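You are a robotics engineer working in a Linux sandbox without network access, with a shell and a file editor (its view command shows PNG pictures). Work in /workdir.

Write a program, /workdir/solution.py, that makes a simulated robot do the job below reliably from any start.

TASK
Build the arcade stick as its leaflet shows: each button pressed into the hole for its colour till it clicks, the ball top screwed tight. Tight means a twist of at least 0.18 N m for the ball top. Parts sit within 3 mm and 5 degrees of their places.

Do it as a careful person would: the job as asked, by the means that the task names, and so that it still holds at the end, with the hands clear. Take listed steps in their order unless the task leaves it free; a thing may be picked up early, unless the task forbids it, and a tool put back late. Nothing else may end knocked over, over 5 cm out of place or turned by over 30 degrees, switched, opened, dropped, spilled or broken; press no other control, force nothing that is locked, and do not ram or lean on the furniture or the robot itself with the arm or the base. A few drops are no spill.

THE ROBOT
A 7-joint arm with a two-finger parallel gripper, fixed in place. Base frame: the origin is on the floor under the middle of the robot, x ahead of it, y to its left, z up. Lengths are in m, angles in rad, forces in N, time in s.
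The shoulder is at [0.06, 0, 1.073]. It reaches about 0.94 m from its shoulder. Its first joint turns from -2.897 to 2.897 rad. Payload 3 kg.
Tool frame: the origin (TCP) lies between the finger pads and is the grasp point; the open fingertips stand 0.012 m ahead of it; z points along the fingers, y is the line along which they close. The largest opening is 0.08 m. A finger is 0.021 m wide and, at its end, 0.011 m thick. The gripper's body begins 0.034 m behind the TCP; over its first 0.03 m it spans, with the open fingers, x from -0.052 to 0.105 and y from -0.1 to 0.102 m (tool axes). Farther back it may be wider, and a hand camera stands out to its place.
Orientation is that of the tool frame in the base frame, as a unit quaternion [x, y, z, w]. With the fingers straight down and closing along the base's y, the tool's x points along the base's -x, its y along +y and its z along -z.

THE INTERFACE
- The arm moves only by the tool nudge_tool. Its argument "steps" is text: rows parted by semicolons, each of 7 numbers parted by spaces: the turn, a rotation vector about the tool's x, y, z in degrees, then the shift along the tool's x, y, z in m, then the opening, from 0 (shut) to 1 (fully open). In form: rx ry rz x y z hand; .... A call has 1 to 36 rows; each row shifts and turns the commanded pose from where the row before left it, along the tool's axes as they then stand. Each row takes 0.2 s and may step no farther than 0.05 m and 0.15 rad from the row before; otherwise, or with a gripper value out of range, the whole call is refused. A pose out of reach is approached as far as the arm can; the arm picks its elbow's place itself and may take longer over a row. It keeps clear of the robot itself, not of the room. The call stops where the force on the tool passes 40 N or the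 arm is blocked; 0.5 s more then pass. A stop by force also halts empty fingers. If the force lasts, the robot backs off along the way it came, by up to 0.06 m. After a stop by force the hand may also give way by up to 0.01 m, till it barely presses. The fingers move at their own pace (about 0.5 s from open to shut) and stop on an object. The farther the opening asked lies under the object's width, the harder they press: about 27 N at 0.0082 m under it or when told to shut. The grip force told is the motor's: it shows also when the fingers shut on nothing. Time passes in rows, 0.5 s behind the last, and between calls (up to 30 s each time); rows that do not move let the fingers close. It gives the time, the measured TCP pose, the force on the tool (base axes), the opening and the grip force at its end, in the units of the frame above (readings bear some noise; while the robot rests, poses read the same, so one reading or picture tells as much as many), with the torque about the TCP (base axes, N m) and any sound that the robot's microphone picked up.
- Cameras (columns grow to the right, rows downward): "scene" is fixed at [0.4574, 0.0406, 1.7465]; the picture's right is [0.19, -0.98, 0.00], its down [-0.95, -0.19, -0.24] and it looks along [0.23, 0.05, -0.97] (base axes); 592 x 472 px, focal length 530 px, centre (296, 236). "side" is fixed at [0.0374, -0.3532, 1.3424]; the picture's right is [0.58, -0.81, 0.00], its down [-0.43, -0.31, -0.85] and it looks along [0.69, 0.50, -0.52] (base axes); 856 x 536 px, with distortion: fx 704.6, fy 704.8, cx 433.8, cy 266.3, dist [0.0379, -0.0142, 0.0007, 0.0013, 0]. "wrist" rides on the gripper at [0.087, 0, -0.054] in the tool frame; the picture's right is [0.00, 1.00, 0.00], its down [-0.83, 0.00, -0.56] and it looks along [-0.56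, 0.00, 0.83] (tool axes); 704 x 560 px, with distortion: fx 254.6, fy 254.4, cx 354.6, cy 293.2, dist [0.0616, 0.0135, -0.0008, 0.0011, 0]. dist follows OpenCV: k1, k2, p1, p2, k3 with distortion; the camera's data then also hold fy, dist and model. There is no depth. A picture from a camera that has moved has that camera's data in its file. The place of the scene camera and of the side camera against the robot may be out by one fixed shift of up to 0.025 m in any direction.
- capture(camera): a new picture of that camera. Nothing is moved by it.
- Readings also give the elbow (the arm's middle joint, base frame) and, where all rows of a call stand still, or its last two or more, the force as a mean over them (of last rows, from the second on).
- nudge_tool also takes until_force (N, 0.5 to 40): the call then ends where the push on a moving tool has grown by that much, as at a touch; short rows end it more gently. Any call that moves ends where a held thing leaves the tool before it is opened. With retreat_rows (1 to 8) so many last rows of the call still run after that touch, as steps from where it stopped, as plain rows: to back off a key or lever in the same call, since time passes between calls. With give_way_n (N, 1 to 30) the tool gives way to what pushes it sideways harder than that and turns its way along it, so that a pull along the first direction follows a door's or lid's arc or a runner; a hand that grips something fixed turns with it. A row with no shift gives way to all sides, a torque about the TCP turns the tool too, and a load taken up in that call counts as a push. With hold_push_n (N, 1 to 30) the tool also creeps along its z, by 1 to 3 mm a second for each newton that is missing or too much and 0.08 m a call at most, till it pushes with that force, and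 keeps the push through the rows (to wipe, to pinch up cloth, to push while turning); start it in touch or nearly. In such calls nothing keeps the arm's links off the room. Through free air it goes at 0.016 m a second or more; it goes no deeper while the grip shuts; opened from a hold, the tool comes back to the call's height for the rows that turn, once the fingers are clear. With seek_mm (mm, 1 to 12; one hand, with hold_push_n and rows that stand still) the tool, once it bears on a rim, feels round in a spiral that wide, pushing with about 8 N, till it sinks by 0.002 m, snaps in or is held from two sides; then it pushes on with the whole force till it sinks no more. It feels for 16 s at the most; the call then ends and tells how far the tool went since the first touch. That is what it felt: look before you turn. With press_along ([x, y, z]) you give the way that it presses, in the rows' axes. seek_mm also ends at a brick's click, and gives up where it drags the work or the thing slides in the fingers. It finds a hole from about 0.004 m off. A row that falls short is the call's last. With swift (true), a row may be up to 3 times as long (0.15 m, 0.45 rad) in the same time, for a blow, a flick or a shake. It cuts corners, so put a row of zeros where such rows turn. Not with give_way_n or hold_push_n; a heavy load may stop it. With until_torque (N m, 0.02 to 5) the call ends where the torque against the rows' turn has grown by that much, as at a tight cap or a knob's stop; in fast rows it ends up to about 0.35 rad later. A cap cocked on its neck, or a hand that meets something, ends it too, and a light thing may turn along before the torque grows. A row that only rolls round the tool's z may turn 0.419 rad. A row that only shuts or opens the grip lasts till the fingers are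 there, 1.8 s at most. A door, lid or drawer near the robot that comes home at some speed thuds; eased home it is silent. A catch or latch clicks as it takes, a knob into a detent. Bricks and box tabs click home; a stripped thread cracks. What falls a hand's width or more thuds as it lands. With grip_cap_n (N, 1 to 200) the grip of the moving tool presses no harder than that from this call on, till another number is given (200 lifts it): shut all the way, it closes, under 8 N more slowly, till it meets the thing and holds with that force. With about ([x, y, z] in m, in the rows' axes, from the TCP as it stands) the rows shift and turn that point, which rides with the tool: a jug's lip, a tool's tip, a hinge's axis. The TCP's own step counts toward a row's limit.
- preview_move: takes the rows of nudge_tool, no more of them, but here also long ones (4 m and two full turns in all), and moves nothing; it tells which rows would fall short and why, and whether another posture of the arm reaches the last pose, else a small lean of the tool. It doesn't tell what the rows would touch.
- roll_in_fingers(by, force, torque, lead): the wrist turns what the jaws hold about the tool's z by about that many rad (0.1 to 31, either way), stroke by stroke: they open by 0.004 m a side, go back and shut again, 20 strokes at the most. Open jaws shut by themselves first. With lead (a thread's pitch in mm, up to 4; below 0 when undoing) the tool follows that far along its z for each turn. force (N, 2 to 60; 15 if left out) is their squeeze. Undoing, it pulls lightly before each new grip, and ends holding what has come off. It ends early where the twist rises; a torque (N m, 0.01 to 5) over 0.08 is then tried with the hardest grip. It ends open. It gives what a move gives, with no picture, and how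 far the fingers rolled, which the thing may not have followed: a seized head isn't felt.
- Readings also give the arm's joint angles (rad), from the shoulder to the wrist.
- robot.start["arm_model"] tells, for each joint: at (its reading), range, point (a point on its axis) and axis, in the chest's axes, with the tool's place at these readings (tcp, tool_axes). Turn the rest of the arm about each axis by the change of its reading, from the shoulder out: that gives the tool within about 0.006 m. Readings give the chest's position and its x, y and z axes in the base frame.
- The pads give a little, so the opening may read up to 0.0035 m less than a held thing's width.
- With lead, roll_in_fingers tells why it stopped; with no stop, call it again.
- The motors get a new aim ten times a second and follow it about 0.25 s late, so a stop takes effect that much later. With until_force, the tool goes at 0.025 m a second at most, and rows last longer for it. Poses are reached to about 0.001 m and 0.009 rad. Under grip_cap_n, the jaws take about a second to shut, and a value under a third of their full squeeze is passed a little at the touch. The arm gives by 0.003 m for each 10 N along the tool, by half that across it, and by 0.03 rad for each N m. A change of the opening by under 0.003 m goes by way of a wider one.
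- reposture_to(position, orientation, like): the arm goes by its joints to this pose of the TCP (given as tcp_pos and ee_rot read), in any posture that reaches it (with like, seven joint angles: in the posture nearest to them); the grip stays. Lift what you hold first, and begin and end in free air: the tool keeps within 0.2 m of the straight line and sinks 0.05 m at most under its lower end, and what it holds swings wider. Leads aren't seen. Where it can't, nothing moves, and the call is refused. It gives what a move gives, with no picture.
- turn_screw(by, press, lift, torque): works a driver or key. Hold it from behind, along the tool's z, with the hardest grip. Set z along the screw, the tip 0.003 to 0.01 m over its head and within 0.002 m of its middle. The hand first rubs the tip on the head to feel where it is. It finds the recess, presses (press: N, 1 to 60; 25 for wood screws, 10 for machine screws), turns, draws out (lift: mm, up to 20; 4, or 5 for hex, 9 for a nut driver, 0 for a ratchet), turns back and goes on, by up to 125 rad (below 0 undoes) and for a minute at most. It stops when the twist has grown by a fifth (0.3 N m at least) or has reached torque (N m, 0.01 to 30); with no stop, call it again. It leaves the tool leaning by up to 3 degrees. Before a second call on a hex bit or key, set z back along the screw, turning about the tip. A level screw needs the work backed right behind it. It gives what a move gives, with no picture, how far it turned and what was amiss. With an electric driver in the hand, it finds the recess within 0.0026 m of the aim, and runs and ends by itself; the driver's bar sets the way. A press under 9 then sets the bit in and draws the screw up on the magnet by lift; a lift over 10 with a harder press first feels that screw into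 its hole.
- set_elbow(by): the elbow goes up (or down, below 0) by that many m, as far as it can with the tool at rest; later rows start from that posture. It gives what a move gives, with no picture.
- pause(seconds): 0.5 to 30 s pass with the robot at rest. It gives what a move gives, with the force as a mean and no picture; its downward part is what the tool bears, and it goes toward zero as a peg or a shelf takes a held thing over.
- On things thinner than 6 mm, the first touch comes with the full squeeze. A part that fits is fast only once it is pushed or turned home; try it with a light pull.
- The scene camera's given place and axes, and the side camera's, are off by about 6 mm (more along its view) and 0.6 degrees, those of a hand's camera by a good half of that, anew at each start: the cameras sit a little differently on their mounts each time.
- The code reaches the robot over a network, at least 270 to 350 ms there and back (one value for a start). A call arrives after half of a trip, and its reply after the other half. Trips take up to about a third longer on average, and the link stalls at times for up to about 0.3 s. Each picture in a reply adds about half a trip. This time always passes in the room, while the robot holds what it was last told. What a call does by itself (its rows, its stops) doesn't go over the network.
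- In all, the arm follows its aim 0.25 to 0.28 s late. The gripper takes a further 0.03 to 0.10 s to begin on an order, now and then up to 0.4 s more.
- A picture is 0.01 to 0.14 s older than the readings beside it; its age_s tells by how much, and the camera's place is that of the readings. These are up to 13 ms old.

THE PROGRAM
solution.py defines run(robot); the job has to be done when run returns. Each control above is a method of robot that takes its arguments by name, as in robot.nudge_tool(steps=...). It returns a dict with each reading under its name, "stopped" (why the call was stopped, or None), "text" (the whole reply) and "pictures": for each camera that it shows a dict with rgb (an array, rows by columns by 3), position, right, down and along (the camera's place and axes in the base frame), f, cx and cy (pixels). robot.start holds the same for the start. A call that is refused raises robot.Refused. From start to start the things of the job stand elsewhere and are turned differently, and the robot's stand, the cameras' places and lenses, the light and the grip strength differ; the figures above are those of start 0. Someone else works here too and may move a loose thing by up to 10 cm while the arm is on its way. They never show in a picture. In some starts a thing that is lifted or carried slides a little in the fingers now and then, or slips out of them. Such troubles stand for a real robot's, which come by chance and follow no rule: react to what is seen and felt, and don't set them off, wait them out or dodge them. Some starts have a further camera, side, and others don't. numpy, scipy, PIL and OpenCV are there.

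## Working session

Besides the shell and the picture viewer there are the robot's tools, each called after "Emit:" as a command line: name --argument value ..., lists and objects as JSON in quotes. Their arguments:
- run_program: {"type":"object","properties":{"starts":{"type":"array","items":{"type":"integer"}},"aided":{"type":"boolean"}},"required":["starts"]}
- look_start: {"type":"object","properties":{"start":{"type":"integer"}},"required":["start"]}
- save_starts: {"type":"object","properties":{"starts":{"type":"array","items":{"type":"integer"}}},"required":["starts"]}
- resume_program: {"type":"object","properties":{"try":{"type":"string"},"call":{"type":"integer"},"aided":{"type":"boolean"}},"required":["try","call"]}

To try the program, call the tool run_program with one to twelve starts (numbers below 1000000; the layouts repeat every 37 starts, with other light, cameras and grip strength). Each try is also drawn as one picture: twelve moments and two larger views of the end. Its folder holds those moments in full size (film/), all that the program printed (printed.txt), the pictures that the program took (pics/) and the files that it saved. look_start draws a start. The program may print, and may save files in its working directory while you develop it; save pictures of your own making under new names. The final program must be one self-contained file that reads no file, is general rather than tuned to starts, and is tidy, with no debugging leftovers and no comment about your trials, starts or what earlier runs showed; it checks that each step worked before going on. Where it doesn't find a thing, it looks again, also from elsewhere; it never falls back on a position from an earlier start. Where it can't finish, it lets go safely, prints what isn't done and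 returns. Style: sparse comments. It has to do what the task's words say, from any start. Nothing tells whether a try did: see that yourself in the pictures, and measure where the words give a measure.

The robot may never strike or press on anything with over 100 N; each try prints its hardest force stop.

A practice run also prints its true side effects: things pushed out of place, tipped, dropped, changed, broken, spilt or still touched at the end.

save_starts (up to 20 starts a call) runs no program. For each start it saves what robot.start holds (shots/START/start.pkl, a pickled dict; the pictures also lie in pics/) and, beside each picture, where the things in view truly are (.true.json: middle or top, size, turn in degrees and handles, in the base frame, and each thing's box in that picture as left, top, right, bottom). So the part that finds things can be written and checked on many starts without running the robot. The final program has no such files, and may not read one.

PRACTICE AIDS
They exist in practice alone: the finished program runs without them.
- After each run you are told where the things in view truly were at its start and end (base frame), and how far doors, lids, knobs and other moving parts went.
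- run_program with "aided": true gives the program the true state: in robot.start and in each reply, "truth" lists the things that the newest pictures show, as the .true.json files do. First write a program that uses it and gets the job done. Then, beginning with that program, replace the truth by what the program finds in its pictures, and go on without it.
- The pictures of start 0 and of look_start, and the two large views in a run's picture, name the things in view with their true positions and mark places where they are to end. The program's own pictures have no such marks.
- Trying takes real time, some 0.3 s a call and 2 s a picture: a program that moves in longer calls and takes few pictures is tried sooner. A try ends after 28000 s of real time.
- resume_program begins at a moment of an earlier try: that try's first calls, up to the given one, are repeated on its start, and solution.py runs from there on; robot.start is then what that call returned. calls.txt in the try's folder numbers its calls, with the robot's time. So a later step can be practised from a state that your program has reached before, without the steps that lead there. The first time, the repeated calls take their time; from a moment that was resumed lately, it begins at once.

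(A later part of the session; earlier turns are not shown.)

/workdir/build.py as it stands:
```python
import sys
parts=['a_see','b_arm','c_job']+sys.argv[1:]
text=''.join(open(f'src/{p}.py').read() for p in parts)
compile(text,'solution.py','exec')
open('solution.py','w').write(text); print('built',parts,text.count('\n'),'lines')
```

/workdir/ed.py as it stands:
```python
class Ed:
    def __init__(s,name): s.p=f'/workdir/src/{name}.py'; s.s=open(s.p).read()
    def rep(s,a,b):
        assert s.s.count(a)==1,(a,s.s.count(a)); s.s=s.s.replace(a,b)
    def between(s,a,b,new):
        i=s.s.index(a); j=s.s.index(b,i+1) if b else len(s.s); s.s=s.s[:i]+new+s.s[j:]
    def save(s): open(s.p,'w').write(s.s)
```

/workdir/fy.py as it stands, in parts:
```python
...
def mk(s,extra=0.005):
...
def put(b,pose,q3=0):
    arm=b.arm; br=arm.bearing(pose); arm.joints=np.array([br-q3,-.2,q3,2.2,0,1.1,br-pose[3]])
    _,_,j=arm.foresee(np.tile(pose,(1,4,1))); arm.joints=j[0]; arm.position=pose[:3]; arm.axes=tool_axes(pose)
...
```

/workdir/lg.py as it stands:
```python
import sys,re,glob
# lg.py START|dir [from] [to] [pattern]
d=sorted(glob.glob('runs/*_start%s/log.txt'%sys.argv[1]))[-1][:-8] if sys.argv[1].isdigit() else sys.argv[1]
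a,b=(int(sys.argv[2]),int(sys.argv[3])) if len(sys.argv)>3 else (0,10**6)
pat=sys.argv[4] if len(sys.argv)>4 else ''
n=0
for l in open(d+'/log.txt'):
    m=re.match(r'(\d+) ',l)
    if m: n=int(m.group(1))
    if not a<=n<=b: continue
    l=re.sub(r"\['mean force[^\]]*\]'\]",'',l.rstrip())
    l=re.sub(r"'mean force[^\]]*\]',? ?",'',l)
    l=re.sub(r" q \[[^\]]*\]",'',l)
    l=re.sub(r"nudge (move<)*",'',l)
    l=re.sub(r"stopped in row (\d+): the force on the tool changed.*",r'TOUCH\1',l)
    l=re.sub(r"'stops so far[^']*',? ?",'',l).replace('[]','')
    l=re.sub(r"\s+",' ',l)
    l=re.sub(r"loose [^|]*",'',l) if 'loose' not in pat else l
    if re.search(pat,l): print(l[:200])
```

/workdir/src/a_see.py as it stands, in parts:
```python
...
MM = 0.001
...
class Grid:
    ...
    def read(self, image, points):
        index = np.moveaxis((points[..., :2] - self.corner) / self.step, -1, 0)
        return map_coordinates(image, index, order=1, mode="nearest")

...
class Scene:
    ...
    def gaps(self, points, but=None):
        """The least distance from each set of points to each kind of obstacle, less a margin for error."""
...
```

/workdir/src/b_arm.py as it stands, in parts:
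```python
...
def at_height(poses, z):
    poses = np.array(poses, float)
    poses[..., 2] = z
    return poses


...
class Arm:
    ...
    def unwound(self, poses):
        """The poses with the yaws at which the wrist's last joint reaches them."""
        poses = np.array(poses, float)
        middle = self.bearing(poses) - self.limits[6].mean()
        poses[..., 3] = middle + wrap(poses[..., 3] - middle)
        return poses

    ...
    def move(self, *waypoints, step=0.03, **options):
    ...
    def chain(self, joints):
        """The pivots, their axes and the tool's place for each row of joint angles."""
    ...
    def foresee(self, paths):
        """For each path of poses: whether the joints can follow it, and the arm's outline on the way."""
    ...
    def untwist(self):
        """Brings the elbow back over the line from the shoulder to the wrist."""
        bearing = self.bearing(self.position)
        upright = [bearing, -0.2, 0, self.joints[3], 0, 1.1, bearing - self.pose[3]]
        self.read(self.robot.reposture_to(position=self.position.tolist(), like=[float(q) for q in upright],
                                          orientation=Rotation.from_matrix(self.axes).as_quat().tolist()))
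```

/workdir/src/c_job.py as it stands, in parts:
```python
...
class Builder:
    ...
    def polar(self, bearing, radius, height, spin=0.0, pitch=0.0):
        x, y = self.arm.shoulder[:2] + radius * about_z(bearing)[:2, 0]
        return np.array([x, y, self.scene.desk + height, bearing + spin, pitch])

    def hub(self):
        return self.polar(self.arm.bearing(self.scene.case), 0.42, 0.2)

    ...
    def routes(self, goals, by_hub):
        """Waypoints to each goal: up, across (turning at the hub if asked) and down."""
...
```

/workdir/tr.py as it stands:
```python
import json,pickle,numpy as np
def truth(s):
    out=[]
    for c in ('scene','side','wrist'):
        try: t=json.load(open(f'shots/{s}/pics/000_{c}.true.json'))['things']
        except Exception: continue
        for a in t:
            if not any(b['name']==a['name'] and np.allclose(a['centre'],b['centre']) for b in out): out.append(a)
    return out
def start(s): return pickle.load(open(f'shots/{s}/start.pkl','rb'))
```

```bash
cd /workdir && cat > src/exp.py <<'E'
def _run(robot):
    b = Builder(robot); arm = b.arm
    b.move(b.polar(1.4, .40, .3), b.polar(1.0, .40, .3)); arm.untwist()
    n = np.array([-0.71018538, 0.70401472]); edge = .4297; along = np.array([n[1], -n[0]]); yaw = np.arctan2(n[1], n[0])
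    for pitch, d0, dy in ((0, .15, 0), (-20, .11, 0), (-40, .06, 0), (30, .11, np.pi), (50, .08, np.pi)):
        p = arm.unwound(np.r_[n * (edge - d0) + along * .52, .74 + .12, yaw + dy, np.radians(pitch)])
        back = p - np.r_[n * .1, 0, 0, 0]
        b.move(at_height(arm.pose, .95), at_height(back, .95), p); arm.gap = 0
        for k in range(70):
            r = arm.robot.nudge_tool(steps=" ".join(map(str, [0, 0, 0, *(.002 * np.r_[n, 0] @ arm.axes), 0])) + ";0 0 0 0 0 0 0"); arm.read(r)
            if 'leant' in r['text'] or abs(arm.force[:2] @ n) > 3: break
        pv, ax, pos, turn = arm.chain(arm.joints[None]); w, fa, side = pv[0, 4], ax[0, 4], ax[0, 5]; N = np.r_[n, 0]
        print(pitch, k, 'leant' in r['text'], 'tcp %.0f wrist %.0f' % ((edge + .017 - arm.position @ N) * 1000, (edge + .017 - w @ N) * 1000), 'n in link5 (cross, side, fore) %.2f %.2f %.2f' % (np.cross(side, fa) @ N, side @ N, fa @ N), np.round(arm.joints, 2).tolist())
        b.move(back)
E
python build.py dbg exp
```

```text
built ['a_see', 'b_arm', 'c_job', 'dbg', 'exp'] 1756 lines
```

Emit:
run_program --starts '[31]' --aided true

```text
start 31: the program ran to its end; ended at 313 s after 218 calls; force stops 0; side effects: none; picture: runs/029_start31/film.png
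truly, at the start (base frame, m): arcade stick case middle [0.332, 0.299, 0.786], turned -46.0 degrees; shaft sleeve middle [0.168, 0.482, 0.754], turned -172.0 degrees; dust washer middle [0.263, 0.591, 0.763], turned -49.0 degrees; arcade button middle [0.081, 0.528, 0.753], turned 127.0 degrees; arcade button middle [0.203, 0.439, 0.753], turned -104.0 degrees; arcade button middle [0.154, 0.569, 0.753], turned 67.0 degrees; arcade button middle [0.068, 0.673, 0.753], turned -179.0 degrees; arcade button middle [0.259, 0.706, 0.753], turned -2.0 degrees; arcade button middle [0.09, 0.356, 0.753], turned -95.0 degrees; arcade button middle [0.249, 0.499, 0.753], turned 126.0 degrees; arcade button middle [0.155, 0.407, 0.753], turned -131.0 degrees; small start button middle [0.019, 0.583, 0.753], turned 91.0 degrees; ball top middle [0.12, 0.633, 0.756], turned -44.0 degrees
truly, at the end (base frame, m): arcade stick case middle [0.332, 0.299, 0.786], turned -46.0 degrees; shaft sleeve middle [0.168, 0.482, 0.754], turned -172.0 degrees; dust washer middle [0.263, 0.591, 0.763], turned -49.0 degrees; arcade button middle [0.081, 0.528, 0.753], turned 127.0 degrees; arcade button middle [0.203, 0.439, 0.753], turned -104.0 degrees; arcade button middle [0.154, 0.569, 0.753], turned 67.0 degrees; arcade button middle [0.068, 0.673, 0.753], turned -179.0 degrees; arcade button middle [0.259, 0.706, 0.753], turned -2.0 degrees; arcade button middle [0.09, 0.356, 0.753], turned -95.0 degrees; arcade button middle [0.249, 0.499, 0.753], turned 126.0 degrees; arcade button middle [0.155, 0.407, 0.753], turned -131.0 degrees; small start button middle [0.019, 0.583, 0.753], turned 91.0 degrees; ball top middle [0.12, 0.633, 0.756], turned -44.0 degrees; peg stand middle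 [0.26, 0.595, 0.753], turned -49.0 degrees; leaflet middle [0.504, 0.662, 0.873], turned -43.0 degrees; alarm clock middle [0.396, 0.9, 0.816], turned -63.0 degrees
0 54 True tcp 59 wrist 122 n in link5 (cross, side, fore) -0.53 0.69 0.48 [1.39, 0.56, 0.14, 1.85, -0.11, 0.74, -0.76]
-20 41 True tcp 42 wrist 142 n in link5 (cross, side, fore) -0.15 0.88 0.45 [1.34, 0.54, 0.19, 1.97, 0.4, 0.44, -1.22]
-40 32 False tcp 15 wrist 127 n in link5 (cross, side, fore) 0.43 0.74 0.52 [1.21, 0.6, 0.37, 1.93, 1.08, 0.36, -1.87]
30 35 False tcp 57 wrist 150 n in link5 (cross, side, fore) 0.37 0.85 0.39 [1.48, 0.51, 0.02, 2.0, 1.02, 0.46, 1.39]
50 38 False tcp 22 wrist 146 n in link5 (cross, side, fore) 0.78 0.48 0.40 [1.43, 0.57, 0.06, 1.93, 1.59, 0.6, 0.87]
calls 218 pics 0 simt 313.3 cpu 1
```

```bash
cd /workdir; python - <<'E'
from ed import Ed
e=Ed('b_arm')
e.rep("wrist + 0.075 * side, wrist + 0.075 * side - 0.09 * forearm,","wrist + 0.1 * side, wrist + 0.08 * side - 0.09 * forearm,")
e.save()
E
grep -c "drag" runs/027_start*/log.txt; cat > q4.py <<'E'
from fy import *
b=mk(31); sc=b.scene; arm=b.arm; N,L=sc.walls; n=N[1]; yaw=np.arctan2(n[1],n[0])
part=[p for p in sc.loose if p.kind=='yellow' and p.centre[1]>.6][0]
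ball=[p for p in sc.loose if p.kind=='ball'][0]
for keep in (1,0):
  sc.loose=[part]+[ball]*keep
  for pitch,dy in ((-40,0),(-35,0),(-30,0),(45,180),(50,180),(55,180),(60,180)):
    for off in (0,5):
        out=[]
        for q3 in (-.8,0,.8):
            put(b,b.hub(),q3)
            g=arm.unwound(np.r_[part.centre[:2]-off*MM*n,.7665,yaw+np.radians(dy),np.radians(pitch)])[None]
            r=b.routes(g,False); path=np.concatenate([np.linspace(r[:,k],r[:,k+1],m+1,axis=1)[:,1:] for k,m in enumerate((3,24,4))],1)
            able,balls,j=arm.foresee(path); out.append('%d %3.0f'%(able[0],((L[1]-balls[0,-1,:,:2]@n).min()-.056)*1000))
        print(keep,pitch,off,(b.gaps(g,.04,part)[0]*1000)[[0,4,5]],out)
E
python q4.py
```

```text
runs/027_start15/log.txt:8
runs/027_start28/log.txt:0
runs/027_start31/log.txt:0
runs/027_start35/log.txt:8
runs/027_start6/log.txt:0
runs/027_start94/log.txt:0
1 -40 0 [-2.3 -4.5  0.4] ['1  -6', '1   7', '1  49']
1 -40 5 [ 2.7 -4.5 -0.7] ['1  -1', '1  10', '1  54']
1 -35 0 [-3.   5.4  4.4] ['1 -24', '1   3', '1  40']
1 -35 5 [2.  5.4 1.6] ['1 -19', '1   6', '1  45']
1 -30 0 [-8.9  9.9  4.2] ['1 -38', '1   3', '1  30']
1 -30 5 [-3.9  9.9  5.2] ['1 -34', '1   6', '1  35']
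1 45 0 [-26.1   9.6 -11.7] ['1  15', '1  15', '1  33']
1 45 5 [-21.1   9.6  -8.3] ['1  20', '1  20', '1  37']
1 50 0 [-16.5   9.7 -14. ] ['1  36', '1  36', '1  44']
1 50 5 [-11.5   9.7  -9. ] ['1  41', '1  41', '1  49']
1 55 0 [ -6.6   9.  -15.1] ['1  57', '1  58', '1  59']
1 55 5 [ -1.6   9.  -13.3] ['1  62', '1  63', '1  63']
1 60 0 [ -2.2   3.1 -16.8] ['1  77', '1  79', '1  76']
1 60 5 [  2.8   3.1 -18.3] ['1  82', '1  84', '1  80']
0 -40 0 [ -2.3  -4.5 998.5] ['1  -6', '1   7', '1  49']
0 -40 5 [  2.7  -4.5 998.5] ['1  -1', '1  10', '1  54']
0 -35 0 [ -3.    5.4 998.5] ['1 -24', '1   3', '1  40']
0 -35 5 [  2.    5.4 998.5] ['1 -19', '1   6', '1  45']
0 -30 0 [ -8.9   9.9 998.5] ['1 -38', '1   3', '1  30']
0 -30 5 [ -3.9   9.9 998.5] ['1 -34', '1   6', '1  35']
0 45 0 [-26.1   9.6 998.5] ['1  15', '1  15', '1  33']
0 45 5 [-21.1   9.6 998.5] ['1  20', '1  20', '1  37']
0 50 0 [-16.5   9.7 998.5] ['1  36', '1  36', '1  44']
0 50 5 [-11.5   9.7 998.5] ['1  41', '1  41', '1  49']
0 55 0 [ -6.6   9.  998.5] ['1  57', '1  58', '1  59']
0 55 5 [ -1.6   9.  998.5] ['1  62', '1  63', '1  63']
0 60 0 [ -2.2   3.1 998.5] ['1  77', '1  79', '1  76']
0 60 5 [  2.8   3.1 998.5] ['1  82', '1  84', '1  80']
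```

```bash
cd /workdir && python lg.py 94 76 112 | cut -c1-200 | grep -v "^ case.*\] $" | head -90
```

```text
76 travel t293 rows 14 [531.2 141.1 931.1] F [-0.3, 0.1, -0.6] Mz 0.01 w44.4 
77 LOOK #30 ['view_from_above', 'is_in_place'] cpu143
 plan [531.4 141.2 930.4] spin 180 pitch 30 legs 4 gaps [99 99 99 99 99 99 99 99 99 99]
78 travel t301 rows 23 [530.7 141.2 930.8] F [1.5, 0.8, 0.0] Mz -0.01 w44.4 
79 LOOK #31 ['view_from_above', 'is_in_place'] cpu145
 plan [314.4 216.5 766.9] spin 156 pitch 0 legs 6 gaps [99 99 99 99 13 99 99 15 99 99]
80 close_in t310 rows 19 [315.6 216.3 880.6] F [-0.3, 0.2, -0.7] Mz 0.01 w44.4 
81 LOOK #32 ['close_in', 'pick'] cpu147
 case True [531.5 147.2 794. ] [-0.5 0.2] | near teal [314.4 216.5 753.4] err[-0.6 -0.5 0.4] tilt0
 plan [314.4 216.5 766.9] spin 156 pitch 0 legs 4 gaps [99 99 99 99 13 99 99 14 99 99]
82 feel<close_in t321 rows 36 [314.7 218.5 815.6] F [0.1, 0.1, 1.0] Mz 0.0 w44.4 
83 feel<close_in t324 rows 11 [314.3 216.2 796.1] F [0.0, 0.7, -0.6] Mz 0.01 w44.4 
84 LOOK #33 ['close_in', 'pick'] cpu150
 case False [531.5 147.2 794. ] [-0.5 0.2] | near teal [314.4 216.5 753.4] err[-0.6 -0.5 0.4] tilt0
 plan [314.4 216.5 766.9] spin 110 pitch 10 legs 4 gaps [99 99 99 99 11 97 99 25 99 99]
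85 close_in t332 rows 13 [315.1 216.3 880.7] F [0.3, 0.4, 0.2] Mz -0.02 w44.4 
86 LOOK #34 ['close_in', 'pick'] cpu153
 case True [531.4 147.6 794. ] [-0.6 0.6] | near teal [314.8 216.8 753.4] err[-0.2 -0.2 0.4] tilt0
 plan [314.8 216.8 766.9] spin 110 pitch 15 legs 4 gaps [99 99 99 99 11 95 99 28 99 99]
87 close_in t336 rows 3 [315.4 216.2 880.6] F [0.9, -0.4, 0.4] Mz -0.02 w44.4 
88 LOOK #35 ['close_in', 'pick'] cpu155
 case True [531.7 147.6 794. ] [-0.3 0.6] | near teal [314.9 216.8 753.4] err[-0.1 -0.2 0.4] tilt0
 plan [314.9 216.8 766.9] spin 110 pitch 15 legs 4 gaps [99 99 99 99 11 95 99 29 99 99]
89 feel<close_in t347 rows 36 [316.6 216.7 815.5] F [1.1, -0.4, 0.0] Mz -0.03 w44.4 
90 feel<close_in t350 rows 11 [314.5 216.6 796.9] F [0.2, 0.4, -0.2] Mz 0.03 w44.4 
91 LOOK #36 ['close_in', 'pick'] cpu158
 case DOUBT [531.7 147.6 794. ] [-0.3 0.6] | near teal [314.9 216.8 753.4] err[-0.1 -0.2 0.4] tilt0
 plan [314.9 216.8 766.9] spin 110 pitch 15 legs 4 gaps [99 99 99 99 11 95 99 29 99 99]
 plan [531.7 147.6 980.4] spin 0 pitch 0 legs 4 gaps [99 99 99 99 99 99 99 99 99 99]
92 travel t361 rows 28 [532.5 148.6 980. ] F [0.5, 0.1, 0.1] Mz 0.01 w44.4 
93 LOOK #37 ['view_from_above', 'look_at_case'] cpu162
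 plan [314.9 216.8 766.9] spin 155 pitch 0 legs 4 gaps [99 99 99 99 13 99 99 16 99 99]
94 close_in t371 rows 31 [314.4 217.2 882.4] F [-0.2, -0.9, 0.0] Mz 0.04 w44.4 
95 LOOK #38 ['close_in', 'pick'] cpu165
 case True [531.5 147.3 794. ] [-0.5 0.3] | near teal [313.2 216.8 753.4] err[-1.8 -0.2 0.4] tilt0
 plan [313.2 216.8 766.9] spin 155 pitch -5 legs 4 gaps [99 99 99 99 12 99 99 11 99 99]
96 close_in t375 rows 3 [313.9 216.3 880.7] F [0.5, 0.0, 0.5] Mz -0.01 w44.4 
97 LOOK #39 ['close_in', 'pick'] cpu167
 case True [531.6 147.2 794. ] [-0.4 0.2] | near teal [313.2 216.8 753.4] err[-1.8 -0.2 0.4] tilt0
 plan [313.2 216.8 766.9] spin 155 pitch -5 legs 4 gaps [99 99 99 99 12 99 99 11 99 99]
98 feel<close_in t386 rows 36 [313.7 217.1 814.2] F [-0.7, 0.4, 0.0] Mz -0.03 w44.4 
99 feel<close_in t389 rows 11 [314.5 216. 796.8] F [0.0, 1.0, -0.3] Mz 0.0 w44.4 
100 LOOK #40 ['close_in', 'pick'] cpu169
 case False [531.6 147.2 794. ] [-0.4 0.2] | near teal [313.2 216.8 753.4] err[-1.8 -0.2 0.4] tilt0
 plan [313.2 216.8 766.9] spin 117 pitch 10 legs 4 gaps [99 99 99 99 11 99 99 30 99 99]
101 close_in t396 rows 12 [313.6 216.9 880.4] F [-0.7, -0.2, -0.3] Mz 0.0 w44.4 
102 LOOK #41 ['close_in', 'pick'] cpu172
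 case True [531.3 147.3 794. ] [-0.7 0.3] | near teal [314.6 216.5 753.4] err[-0.4 -0.5 0.4] tilt0
 plan [314.6 216.5 766.9] spin 117 pitch 15 legs 4 gaps [99 99 99 99 11 99 99 31 99 99]
103 close_in t401 rows 3 [315.6 216.8 880.4] F [1.3, 0.3, -0.4] Mz 0.01 w44.4 
104 LOOK #42 ['close_in', 'pick'] cpu175
 case True [531.6 147.7 794. ] [-0.4 0.7] | near teal [314.9 216.9 753.4] err[-0.1 -0.1 0.4] tilt0
 plan [314.9 216.9 766.9] spin 117 pitch 15 legs 4 gaps [99 99 99 99 11 99 99 31 99 99]
105 feel<close_in t411 rows 36 [316.2 215.8 816. ] F [-0.5, 0.2, -0.3] Mz -0.02 w44.4 
106 feel<close_in t414 rows 11 [314.8 217.2 796.8] F [0.0, -1.2, 0.2] Mz 0.01 w44.4 
107 LOOK #43 ['close_in', 'pick'] cpu177
 case DOUBT [531.6 147.7 794. ] [-0.4 0.7] | near teal [314.9 216.9 753.4] err[-0.1 -0.1 0.4] tilt0
!!!! SETBACK the part does not stay in place
108 rise<recover t420 rows 8 [314.7 216.4 880.8] F [-0.2, 0.7, -0.1] Mz -0.01 w44.4 
109 LOOK #44 ['recover', 'fit'] cpu179
 case True [531.5 147.3 794. ] [-0.5 0.3] | near teal [314.9 216.6 753.4] err[-0.1 -0.4 0.4] tilt0
 plan [531.5 147.3 980.4] spin -0 pitch 0 legs 4 gaps [99 99 99 99 99 99 99 99 99 99]
110 travel t428 rows 26 [532.2 148.3 980. ] F [-0.1, 0.3, 0.1] Mz 0.0 w44.4 
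111 LOOK #45 ['view_from_above', 'look_at_case'] cpu181
 plan [531.5 141.2 930.4] spin 0 pitch 0 legs 4 gaps [99 99 99 99 99 99 99 99 99 99]
112 travel t432 rows 5 [531.8 141.1 929.4] F [-0.4, 0.6, -0.8] Mz -0.01 w44.4 
```

```bash
cd /workdir && for s in 15 35 28 94; do echo == $s; grep -n "SETBACK\|NOPLAN" runs/027_start$s/log.txt | cut -c1-100 | awk '!(NR%6-1)' | head; grep "seek" runs/027_start$s/log.txt | cut -c1-60 ; grep LOOK runs/027_start$s/log.txt | sed "s/.*\[\('[a-z_]*'\(, '[a-z_]*'\)*\)\].*/\1/" | sort | uniq -c | sort -rn | head -8; done
```

```text
== 15
248:    NOPLAN [445.9 491.  767.1] [ 78.6 533.5 538.2 205.1  13.5  10.9 314.9 208.5 262.7  91.9] fre
49 nudge seek<insert<bring t164 rows 2 [508.4 151.  807. ] F
73 nudge seek<insert<bring t251 rows 2 [448.  119.6 806.1] F
100 nudge seek<insert<bring t353 rows 2 [460.8  85.8 806.2] 
120 nudge seek<insert<bring t425 rows 2 [459.3  49.7 806.2] 
147 nudge seek<insert<bring t536 rows 2 [452.6  13.9 806. ] 
179 nudge seek<insert<bring t668 rows 2 [409.9 127.5 806. ] 
276 nudge seek<insert<bring t995 rows 2 [436.2 207.1 806.2] 
352 nudge seek<start_thread<bring t1318 rows 2 [436.8 206.5 
     36 'close_in', 'pick'
     22 'line_up', 'insert'
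      7 'set_down', 'pick_upright'
      7 'calibrate', 'build'
      5 'view_from_above', 'tour'
      5 'view_from_above', 'look_at_case'
      4 'survey', 'build'
      3 'view_from_above', 'is_in_place'
== 35
38:    NOPLAN [603.9 178.1 960.5] [185.7 612.4 680.2 540.3 207.  205.2 999.  311.  381.7 379.3] free
44:    NOPLAN [595.6 -27.2 767. ] [266.8 339.6 387.3 243.6  13.5  30.3 999.   20.   78.7  54.9] free
53:    NOPLAN [ 518.5 -162.4  930.5] [444.8 339.4 329.8 355.4 177.  233.2 999.  135.4 209.4 298. ] f
59:    NOPLAN [592.7 -24.3 780.8] [253.7 331.4 373.9 248.3  28.   31.7 999.   25.3  65.   58.9] free
68:    NOPLAN [595.6 -27.2 767. ] [266.8 339.4 387.3 243.7  13.5  30.6 999.   19.9  78.8  55.1] free
77:    NOPLAN [ 450.1 -135.9  980.5] [493.3 337.8 377.9 436.7 227.  296.  999.  172.4 232.  359.9] f
83:    NOPLAN [595.6 -27.2 767. ] [266.8 339.6 387.3 243.6  13.5  30.  999.   20.   78.7  54.9] free
92:    NOPLAN [ 450.1 -135.9 1100.5] [493.3 417.7 419.3 488.3 347.  387.6 999.  292.4 317.3 442.5] f
319:    NOPLAN [ 456.7 -138.4 1020.5] [353.9 279.7 232.3 331.8 267.  305.7 205.4 212.4 186.4 316.1] 
464:    NOPLAN [642.3 -53.5 758.8] [245.5 349.  336.1 122.3   1.5  49.9 133.5  33.  105.8  -8.6] fre
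55 nudge seek<insert<bring t291 rows 2 [ 519.3 -163.3  807. 
101 nudge seek<insert<bring t469 rows 2 [ 437.8 -175.6  806.
218 nudge seek<insert<bring t892 rows 2 [ 390.5 -165.4  809.
332 nudge seek<insert<bring t1316 rows 2 [507.1 -72.8 820.3]
412 nudge seek<start_thread<bring t1629 rows 2 [506.7 -72.2 
     47 'close_in', 'pick'
     22 'line_up', 'insert'
     13 'set_down', 'pick_upright'
      7 'view_from_above', 'look_at_case'
      7 'calibrate', 'build'
      6 'view_from_above', 'is_in_place'
      5 'recover', 'fit'
      4 'view_from_above', 'tour'
== 28
47 nudge seek<insert<bring t168 rows 2 [ 276.3 -415.7  806.2
86 nudge seek<insert<bring t300 rows 2 [ 207.3 -459.   806. 
144 nudge seek<insert<bring t511 rows 2 [ 176.2 -401.9  808.
164 nudge seek<insert<bring t584 rows 2 [ 175.1 -437.3  812.
203 nudge seek<insert<bring t722 rows 2 [ 141.8 -500.5  811.
224 nudge seek<insert<bring t798 rows 2 [ 231.1 -337.9  818.
260 nudge seek<start_thread<bring t914 rows 2 [ 231.2 -337.8
     24 'close_in', 'pick'
     22 'line_up', 'insert'
      7 'calibrate', 'build'
      4 'view_from_above', 'tour'
      4 'survey', 'build'
      3 'view_from_above', 'is_in_place'
      2 'line_up', 'start_thread'
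      1 'start_thread', 'bring'
== 94
106:    NOPLAN [314.4 216.5 766.9] [403.8 212.7 392.1 400.3  13.5 186.6 260.9  42.6 278.6 282.2] fre
112:    NOPLAN [502.3 473.5 766.9] [146.9 465.2 470.7 230.   13.5  32.3 360.3 207.8 297.2  69.6] fre
58 nudge seek<insert<bring t213 rows 2 [577.2  88.1 806.1] F
138 nudge seek<insert<bring t550 rows 2 [530.9 140.9 806.7] 
293 nudge seek<insert<bring t1107 rows 2 [427.6 150.9 808.6]
313 nudge seek<insert<bring t1179 rows 2 [613.6 172.9 819. ]
374 nudge seek<start_thread<bring t1427 rows 2 [612.6 173.9 
     51 'close_in', 'pick'
     22 'line_up', 'insert'
      9 'view_from_above', 'look_at_case'
      9 'view_from_above', 'is_in_place'
      7 'calibrate', 'build'
      6 'view_from_above', 'tour'
      4 'survey', 'build'
      3 'set_down', 'pick_upright'
```

```bash
cd /workdir && grep -n " q \|NOPLAN" runs/027_start35/log.txt | sed 's/nudge //; s/move<//g; s/F \[.*w[0-9.]* q/q/; s/\[.mean force.*//' | cut -c1-130 | sed -n 1,50p; grep -n " q \|NOPLAN" runs/027_start94/log.txt | sed 's/nudge //; s/move<//g; s/F \[.*w[0-9.]* q/q/; s/\[.mean force.*//' | cut -c1-130 | sed -n 38,62p
```

```text
1:1 swing_to t3 rows 9 [ 414.   -66.  1180.7] q [-0.1 -0.6 -0.   2.4 -0.   1.4  0. ] 
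3:3 calibrate t7 rows 8 [ 468.7 -143.3 1037.1] q [-0.2 -0.3 -0.1  2.5 -0.   1.   0. ] 
5:5 calibrate t11 rows 6 [ 468.5 -145.8  937.4] q [-0.2 -0.1 -0.1  2.6 -0.   0.7  0. ] 
7:7 calibrate t15 rows 7 [ 468.1 -142.9  928.4] q [-0.2  0.2 -0.1  2.2  0.   1.3 -0. ] 
9:9 calibrate t21 rows 18 [ 455.4 -119.1  907.3] q [-0.1 -0.1 -0.2  2.7 -0.   0.6 -1.5] 
11:11 calibrate t26 rows 15 [ 433.4 -125.1  907.1] q [-0.  -0.2 -0.3  2.7 -0.1  0.6 -2.9] 
13:13 calibrate t30 rows 6 [ 434.2 -126.4  928.3] q [ 0.   0.  -0.4  2.4  0.1  1.2 -3. ] 
15:15 calibrate t36 rows 17 [ 453.8 -116.2  937.2] q [-0.2 -0.2 -0.   2.6 -0.4  0.7 -1.1] 
17:17 survey t40 rows 6 [ 453.7 -115.1 1040.9] q [-0.1 -0.4 -0.   2.5 -0.3  1.  -1.3] 
18:18 swing_to t46 rows 27 [ 319.1 -251.5 1181.3] q [-0.7 -0.6 -0.   2.4 -0.   1.4  0. ] 
20:20 swing_to t50 rows 9 [ 400.3 -118.  1180.5] q [-0.5 -0.6  0.1  2.4  0.1  1.4 -0.1] 
22:22 swing_to t53 rows 8 [ 417.1   35.8 1180. ] q [-0.3 -0.7  0.3  2.4  0.2  1.4 -0.2] 
24:24 survey t56 rows 10 [ 451.1 -137.5 1061. ] q [-0.5 -0.4  0.2  2.5  0.1  1.  -0.1] 
27:26 travel t74 rows 14 [674.7  41.1 961.5] q [-0.3  0.3  0.4  1.9 -0.1  0.9  0.1] 
31:28 travel t82 rows 11 [ 675.7 -184.5  959.8] q [-0.5  0.4  0.2  1.8 -0.1  0.9  0.1] 
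35:30 travel t93 rows 15 [860.7 -18.3 961.3] q [-0.1  1.1  0.3  0.6 -0.3  1.5 -1. ] 
38:    NOPLAN [603.9 178.1 960.5] [185.7 612.4 680.2 540.3 207.  205.2 999.  311.  381.7 379.3] free 103
39:    NOPLAN [427.3   6.5 960.5] [438.6 394.7 499.  541.3 207.  257.9 999.  196.  238.2 374.6] free 150
40:    NOPLAN [595.6 -27.2 767. ] [266.8 339.4 387.3 243.7  13.5  30.7 999.   19.9  78.8  55.1] free 134
41:    NOPLAN [595.6 -27.2 767. ] [266.8 339.6 387.3 243.6  13.5  30.3 999.   20.   78.7  54.9] free 134
42:    NOPLAN [595.6 -27.2 940.5] [346.4 474.3 473.3 398.7 187.  175.1 999.  189.4 212.7 243.9] free 150
43:    NOPLAN [595.6 -27.2 767. ] [266.8 339.4 387.3 243.7  13.5  30.7 999.   19.9  78.8  55.1] free 134
44:    NOPLAN [595.6 -27.2 767. ] [266.8 339.6 387.3 243.6  13.5  30.3 999.   20.   78.7  54.9] free 134
45:    NOPLAN [592.7 -24.3 780.8] [253.7 331.4 373.9 248.3  28.   31.7 999.   25.3  65.   58.9] free 319
46:32 rise<recover t121 rows 3 [860.7 -18.3 961.1] q [-0.1  1.1  0.3  0.6 -0.3  1.5 -1. ] 
49:    NOPLAN [ 450.1 -135.9  980.5] [493.3 337.8 377.9 436.7 227.  296.  999.  172.4 232.  359.9] free 150
50:    NOPLAN [ 450.1 -135.9 1100.5] [493.3 417.7 419.3 488.3 347.  387.6 999.  292.4 317.3 442.5] free 150
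51:    NOPLAN [ 518.5 -162.4  930.5] [444.8 339.4 329.8 355.4 177.  233.2 999.  135.4 209.4 298. ] free 150
52:    NOPLAN [ 518.5 -162.4  930.5] [444.8 339.4 329.8 355.4 177.  233.2 999.  135.4 209.4 298. ] free 150
53:    NOPLAN [ 518.5 -162.4  930.5] [444.8 339.4 329.8 355.4 177.  233.2 999.  135.4 209.4 298. ] free 150
54:    NOPLAN [595.6 -27.2 767. ] [266.8 339.4 387.3 243.7  13.5  30.7 999.   19.9  78.8  55.1] free 134
55:    NOPLAN [595.6 -27.2 767. ] [266.8 339.6 387.3 243.6  13.5  30.3 999.   20.   78.7  54.9] free 134
56:    NOPLAN [595.6 -27.2 940.5] [346.4 474.3 473.3 398.7 187.  175.1 999.  189.4 212.7 243.9] free 150
57:    NOPLAN [595.6 -27.2 767. ] [266.8 339.4 387.3 243.7  13.5  30.7 999.   19.9  78.8  55.1] free 134
58:    NOPLAN [595.6 -27.2 767. ] [266.8 339.6 387.3 243.6  13.5  30.3 999.   20.   78.7  54.9] free 134
59:    NOPLAN [592.7 -24.3 780.8] [253.7 331.4 373.9 248.3  28.   31.7 999.   25.3  65.   58.9] free 319
60:34 rise<recover t149 rows 3 [860.3 -18.1 961.5] q [-0.1  1.2  0.3  0.4 -0.3  1.5 -1. ] 
63:    NOPLAN [ 450.1 -135.9  980.5] [493.3 337.8 377.9 436.7 227.  296.  999.  172.4 232.  359.9] free 150
64:    NOPLAN [ 450.1 -135.9 1100.5] [493.3 417.7 419.3 488.3 347.  387.6 999.  292.4 317.3 442.5] free 150
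65:    NOPLAN [ 518.5 -162.4  930.5] [444.8 339.4 329.8 355.4 177.  233.2 999.  135.4 209.4 298. ] free 150
66:    NOPLAN [ 518.5 -162.4  930.5] [444.8 339.4 329.8 355.4 177.  233.2 999.  135.4 209.4 298. ] free 150
67:    NOPLAN [ 518.5 -162.4  930.5] [444.8 339.4 329.8 355.4 177.  233.2 999.  135.4 209.4 298. ] free 150
68:    NOPLAN [595.6 -27.2 767. ] [266.8 339.4 387.3 243.7  13.5  30.6 999.   19.9  78.8  55.1] free 134
69:    NOPLAN [595.6 -27.2 767. ] [266.8 339.6 387.3 243.6  13.5  30.  999.   20.   78.7  54.9] free 134
70:    NOPLAN [595.6 -27.2 940.5] [346.4 474.3 473.3 398.7 187.  175.1 999.  189.4 212.7 243.9] free 150
71:    NOPLAN [595.6 -27.2 767. ] [266.8 339.4 387.3 243.7  13.5  30.6 999.   19.9  78.8  55.1] free 134
72:    NOPLAN [595.6 -27.2 767. ] [266.8 339.6 387.3 243.6  13.5  30.  999.   20.   78.7  54.9] free 134
73:    NOPLAN [592.7 -24.3 780.8] [253.7 331.4 373.9 248.3  28.   31.7 999.   25.3  65.   58.9] free 319
74:36 rise<recover t181 rows 3 [861.  -18.2 961.6] q [-0.1  1.2  0.3  0.5 -0.3  1.5 -1. ] 
77:    NOPLAN [ 450.1 -135.9  980.5] [493.3 337.8 377.9 436.7 227.  296.  999.  172.4 232.  359.9] free 150
95:63 press_home t225 rows 3 [578.   90.1 819.2] q [-0.4  0.4  0.5  2.3 -0.4  0.5 -1.1] 
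96:64 press_home t227 rows 3 [575.6  90.2 834.1] q [-0.4  0.4  0.5  2.3 -0.4  0.5 -1.1] 
98:65 close_in t232 rows 16 [314.1 216.5 882.3] q [-0.1 -0.3  0.9  2.9  0.5  0.6  0.1] 
102:67 feel<close_in t243 rows 36 [315.5 217.2 814.8] q [-0.2  0.1  0.9  2.9 -0.1  0.3  0.5] 
103:68 feel<close_in t246 rows 12 [315.9 217.6 796.9] q [-0.1  0.2  0.7  2.8 -0.3  0.3  0.7] 
106:    NOPLAN [314.4 216.5 766.9] [403.8 212.7 392.1 400.3  13.5 186.6 260.9  42.6 278.6 282.2] free 420
107:    NOPLAN [502.3 473.5 766.9] [146.9 465.2 470.7 230.   13.5  32.3 360.3 207.8 297.2  69.6] free 760
108:    NOPLAN [314.4 216.5 766.9] [403.8 212.7 392.1 400.2  13.5 186.5 260.9  42.5 278.6 282. ] free 420
109:    NOPLAN [502.3 473.5 766.9] [146.9 465.2 470.7 230.   13.5  32.3 360.3 207.9 297.2  69.7] free 760
110:    NOPLAN [314.4 216.5 940.4] [483.8 368.2 475.7 547.  187.  189.1 396.3 205.8 400.7 431.7] free 150
111:    NOPLAN [314.4 216.5 766.9] [403.8 212.7 392.1 400.3  13.5 186.6 260.9  42.6 278.6 282.2] free 420
112:    NOPLAN [502.3 473.5 766.9] [146.9 465.2 470.7 230.   13.5  32.3 360.3 207.8 297.2  69.6] free 760
113:    NOPLAN [314.4 216.5 766.9] [403.8 212.7 392.1 400.2  13.5 186.5 260.9  42.5 278.6 282. ] free 420
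114:    NOPLAN [502.3 473.5 766.9] [146.9 465.2 470.7 230.   13.5  32.3 360.3 207.9 297.2  69.7] free 760
115:    NOPLAN [310.3 216.5 780.6] [390.6 208.  378.9 391.8  28.  186.1 250.2  44.3 265.6 282.2] free 432
116:70 rise<recover t279 rows 8 [315.6 217.  881.7] q [-0.1 -0.3  0.9  2.9  0.5  0.6  0.1] 
120:72 travel t285 rows 12 [533.2 148.  980. ] q [-0.4 -0.   0.7  2.4  0.   0.8 -0. ] 
124:74 travel t288 rows 5 [530.  142.2 929.4] q [-0.4  0.1  0.7  2.4 -0.1  0.7  0. ] 
128:76 travel t293 rows 14 [531.2 141.1 931.1] q [-0.3  0.3  0.8  2.1 -0.6  1.2 -0.5] 
132:78 travel t301 rows 23 [530.7 141.2 930.8] q [-0.6  0.1  0.7  2.6 -1.1 -0.1 -2.2] 
136:80 close_in t310 rows 19 [315.6 216.3 880.6] q [-1.3  0.7  1.8  2.8 -1.1  0.8 -2. ] 
140:82 feel<close_in t321 rows 36 [314.7 218.5 815.6] q [-0.8  0.3  1.2  2.8 -0.9  0.3 -2.1] 
141:83 feel<close_in t324 rows 11 [314.3 216.2 796.1] q [-0.5  0.3  1.   2.8 -1.1  0.3 -2. ] 
145:85 close_in t332 rows 13 [315.1 216.3 880.7] q [-1.6  0.3  2.2  2.9 -0.9  0.6 -1.2] 
149:87 close_in t336 rows 3 [315.4 216.2 880.6] q [-1.6  0.3  2.3  2.9 -1.   0.6 -1.1] 
```

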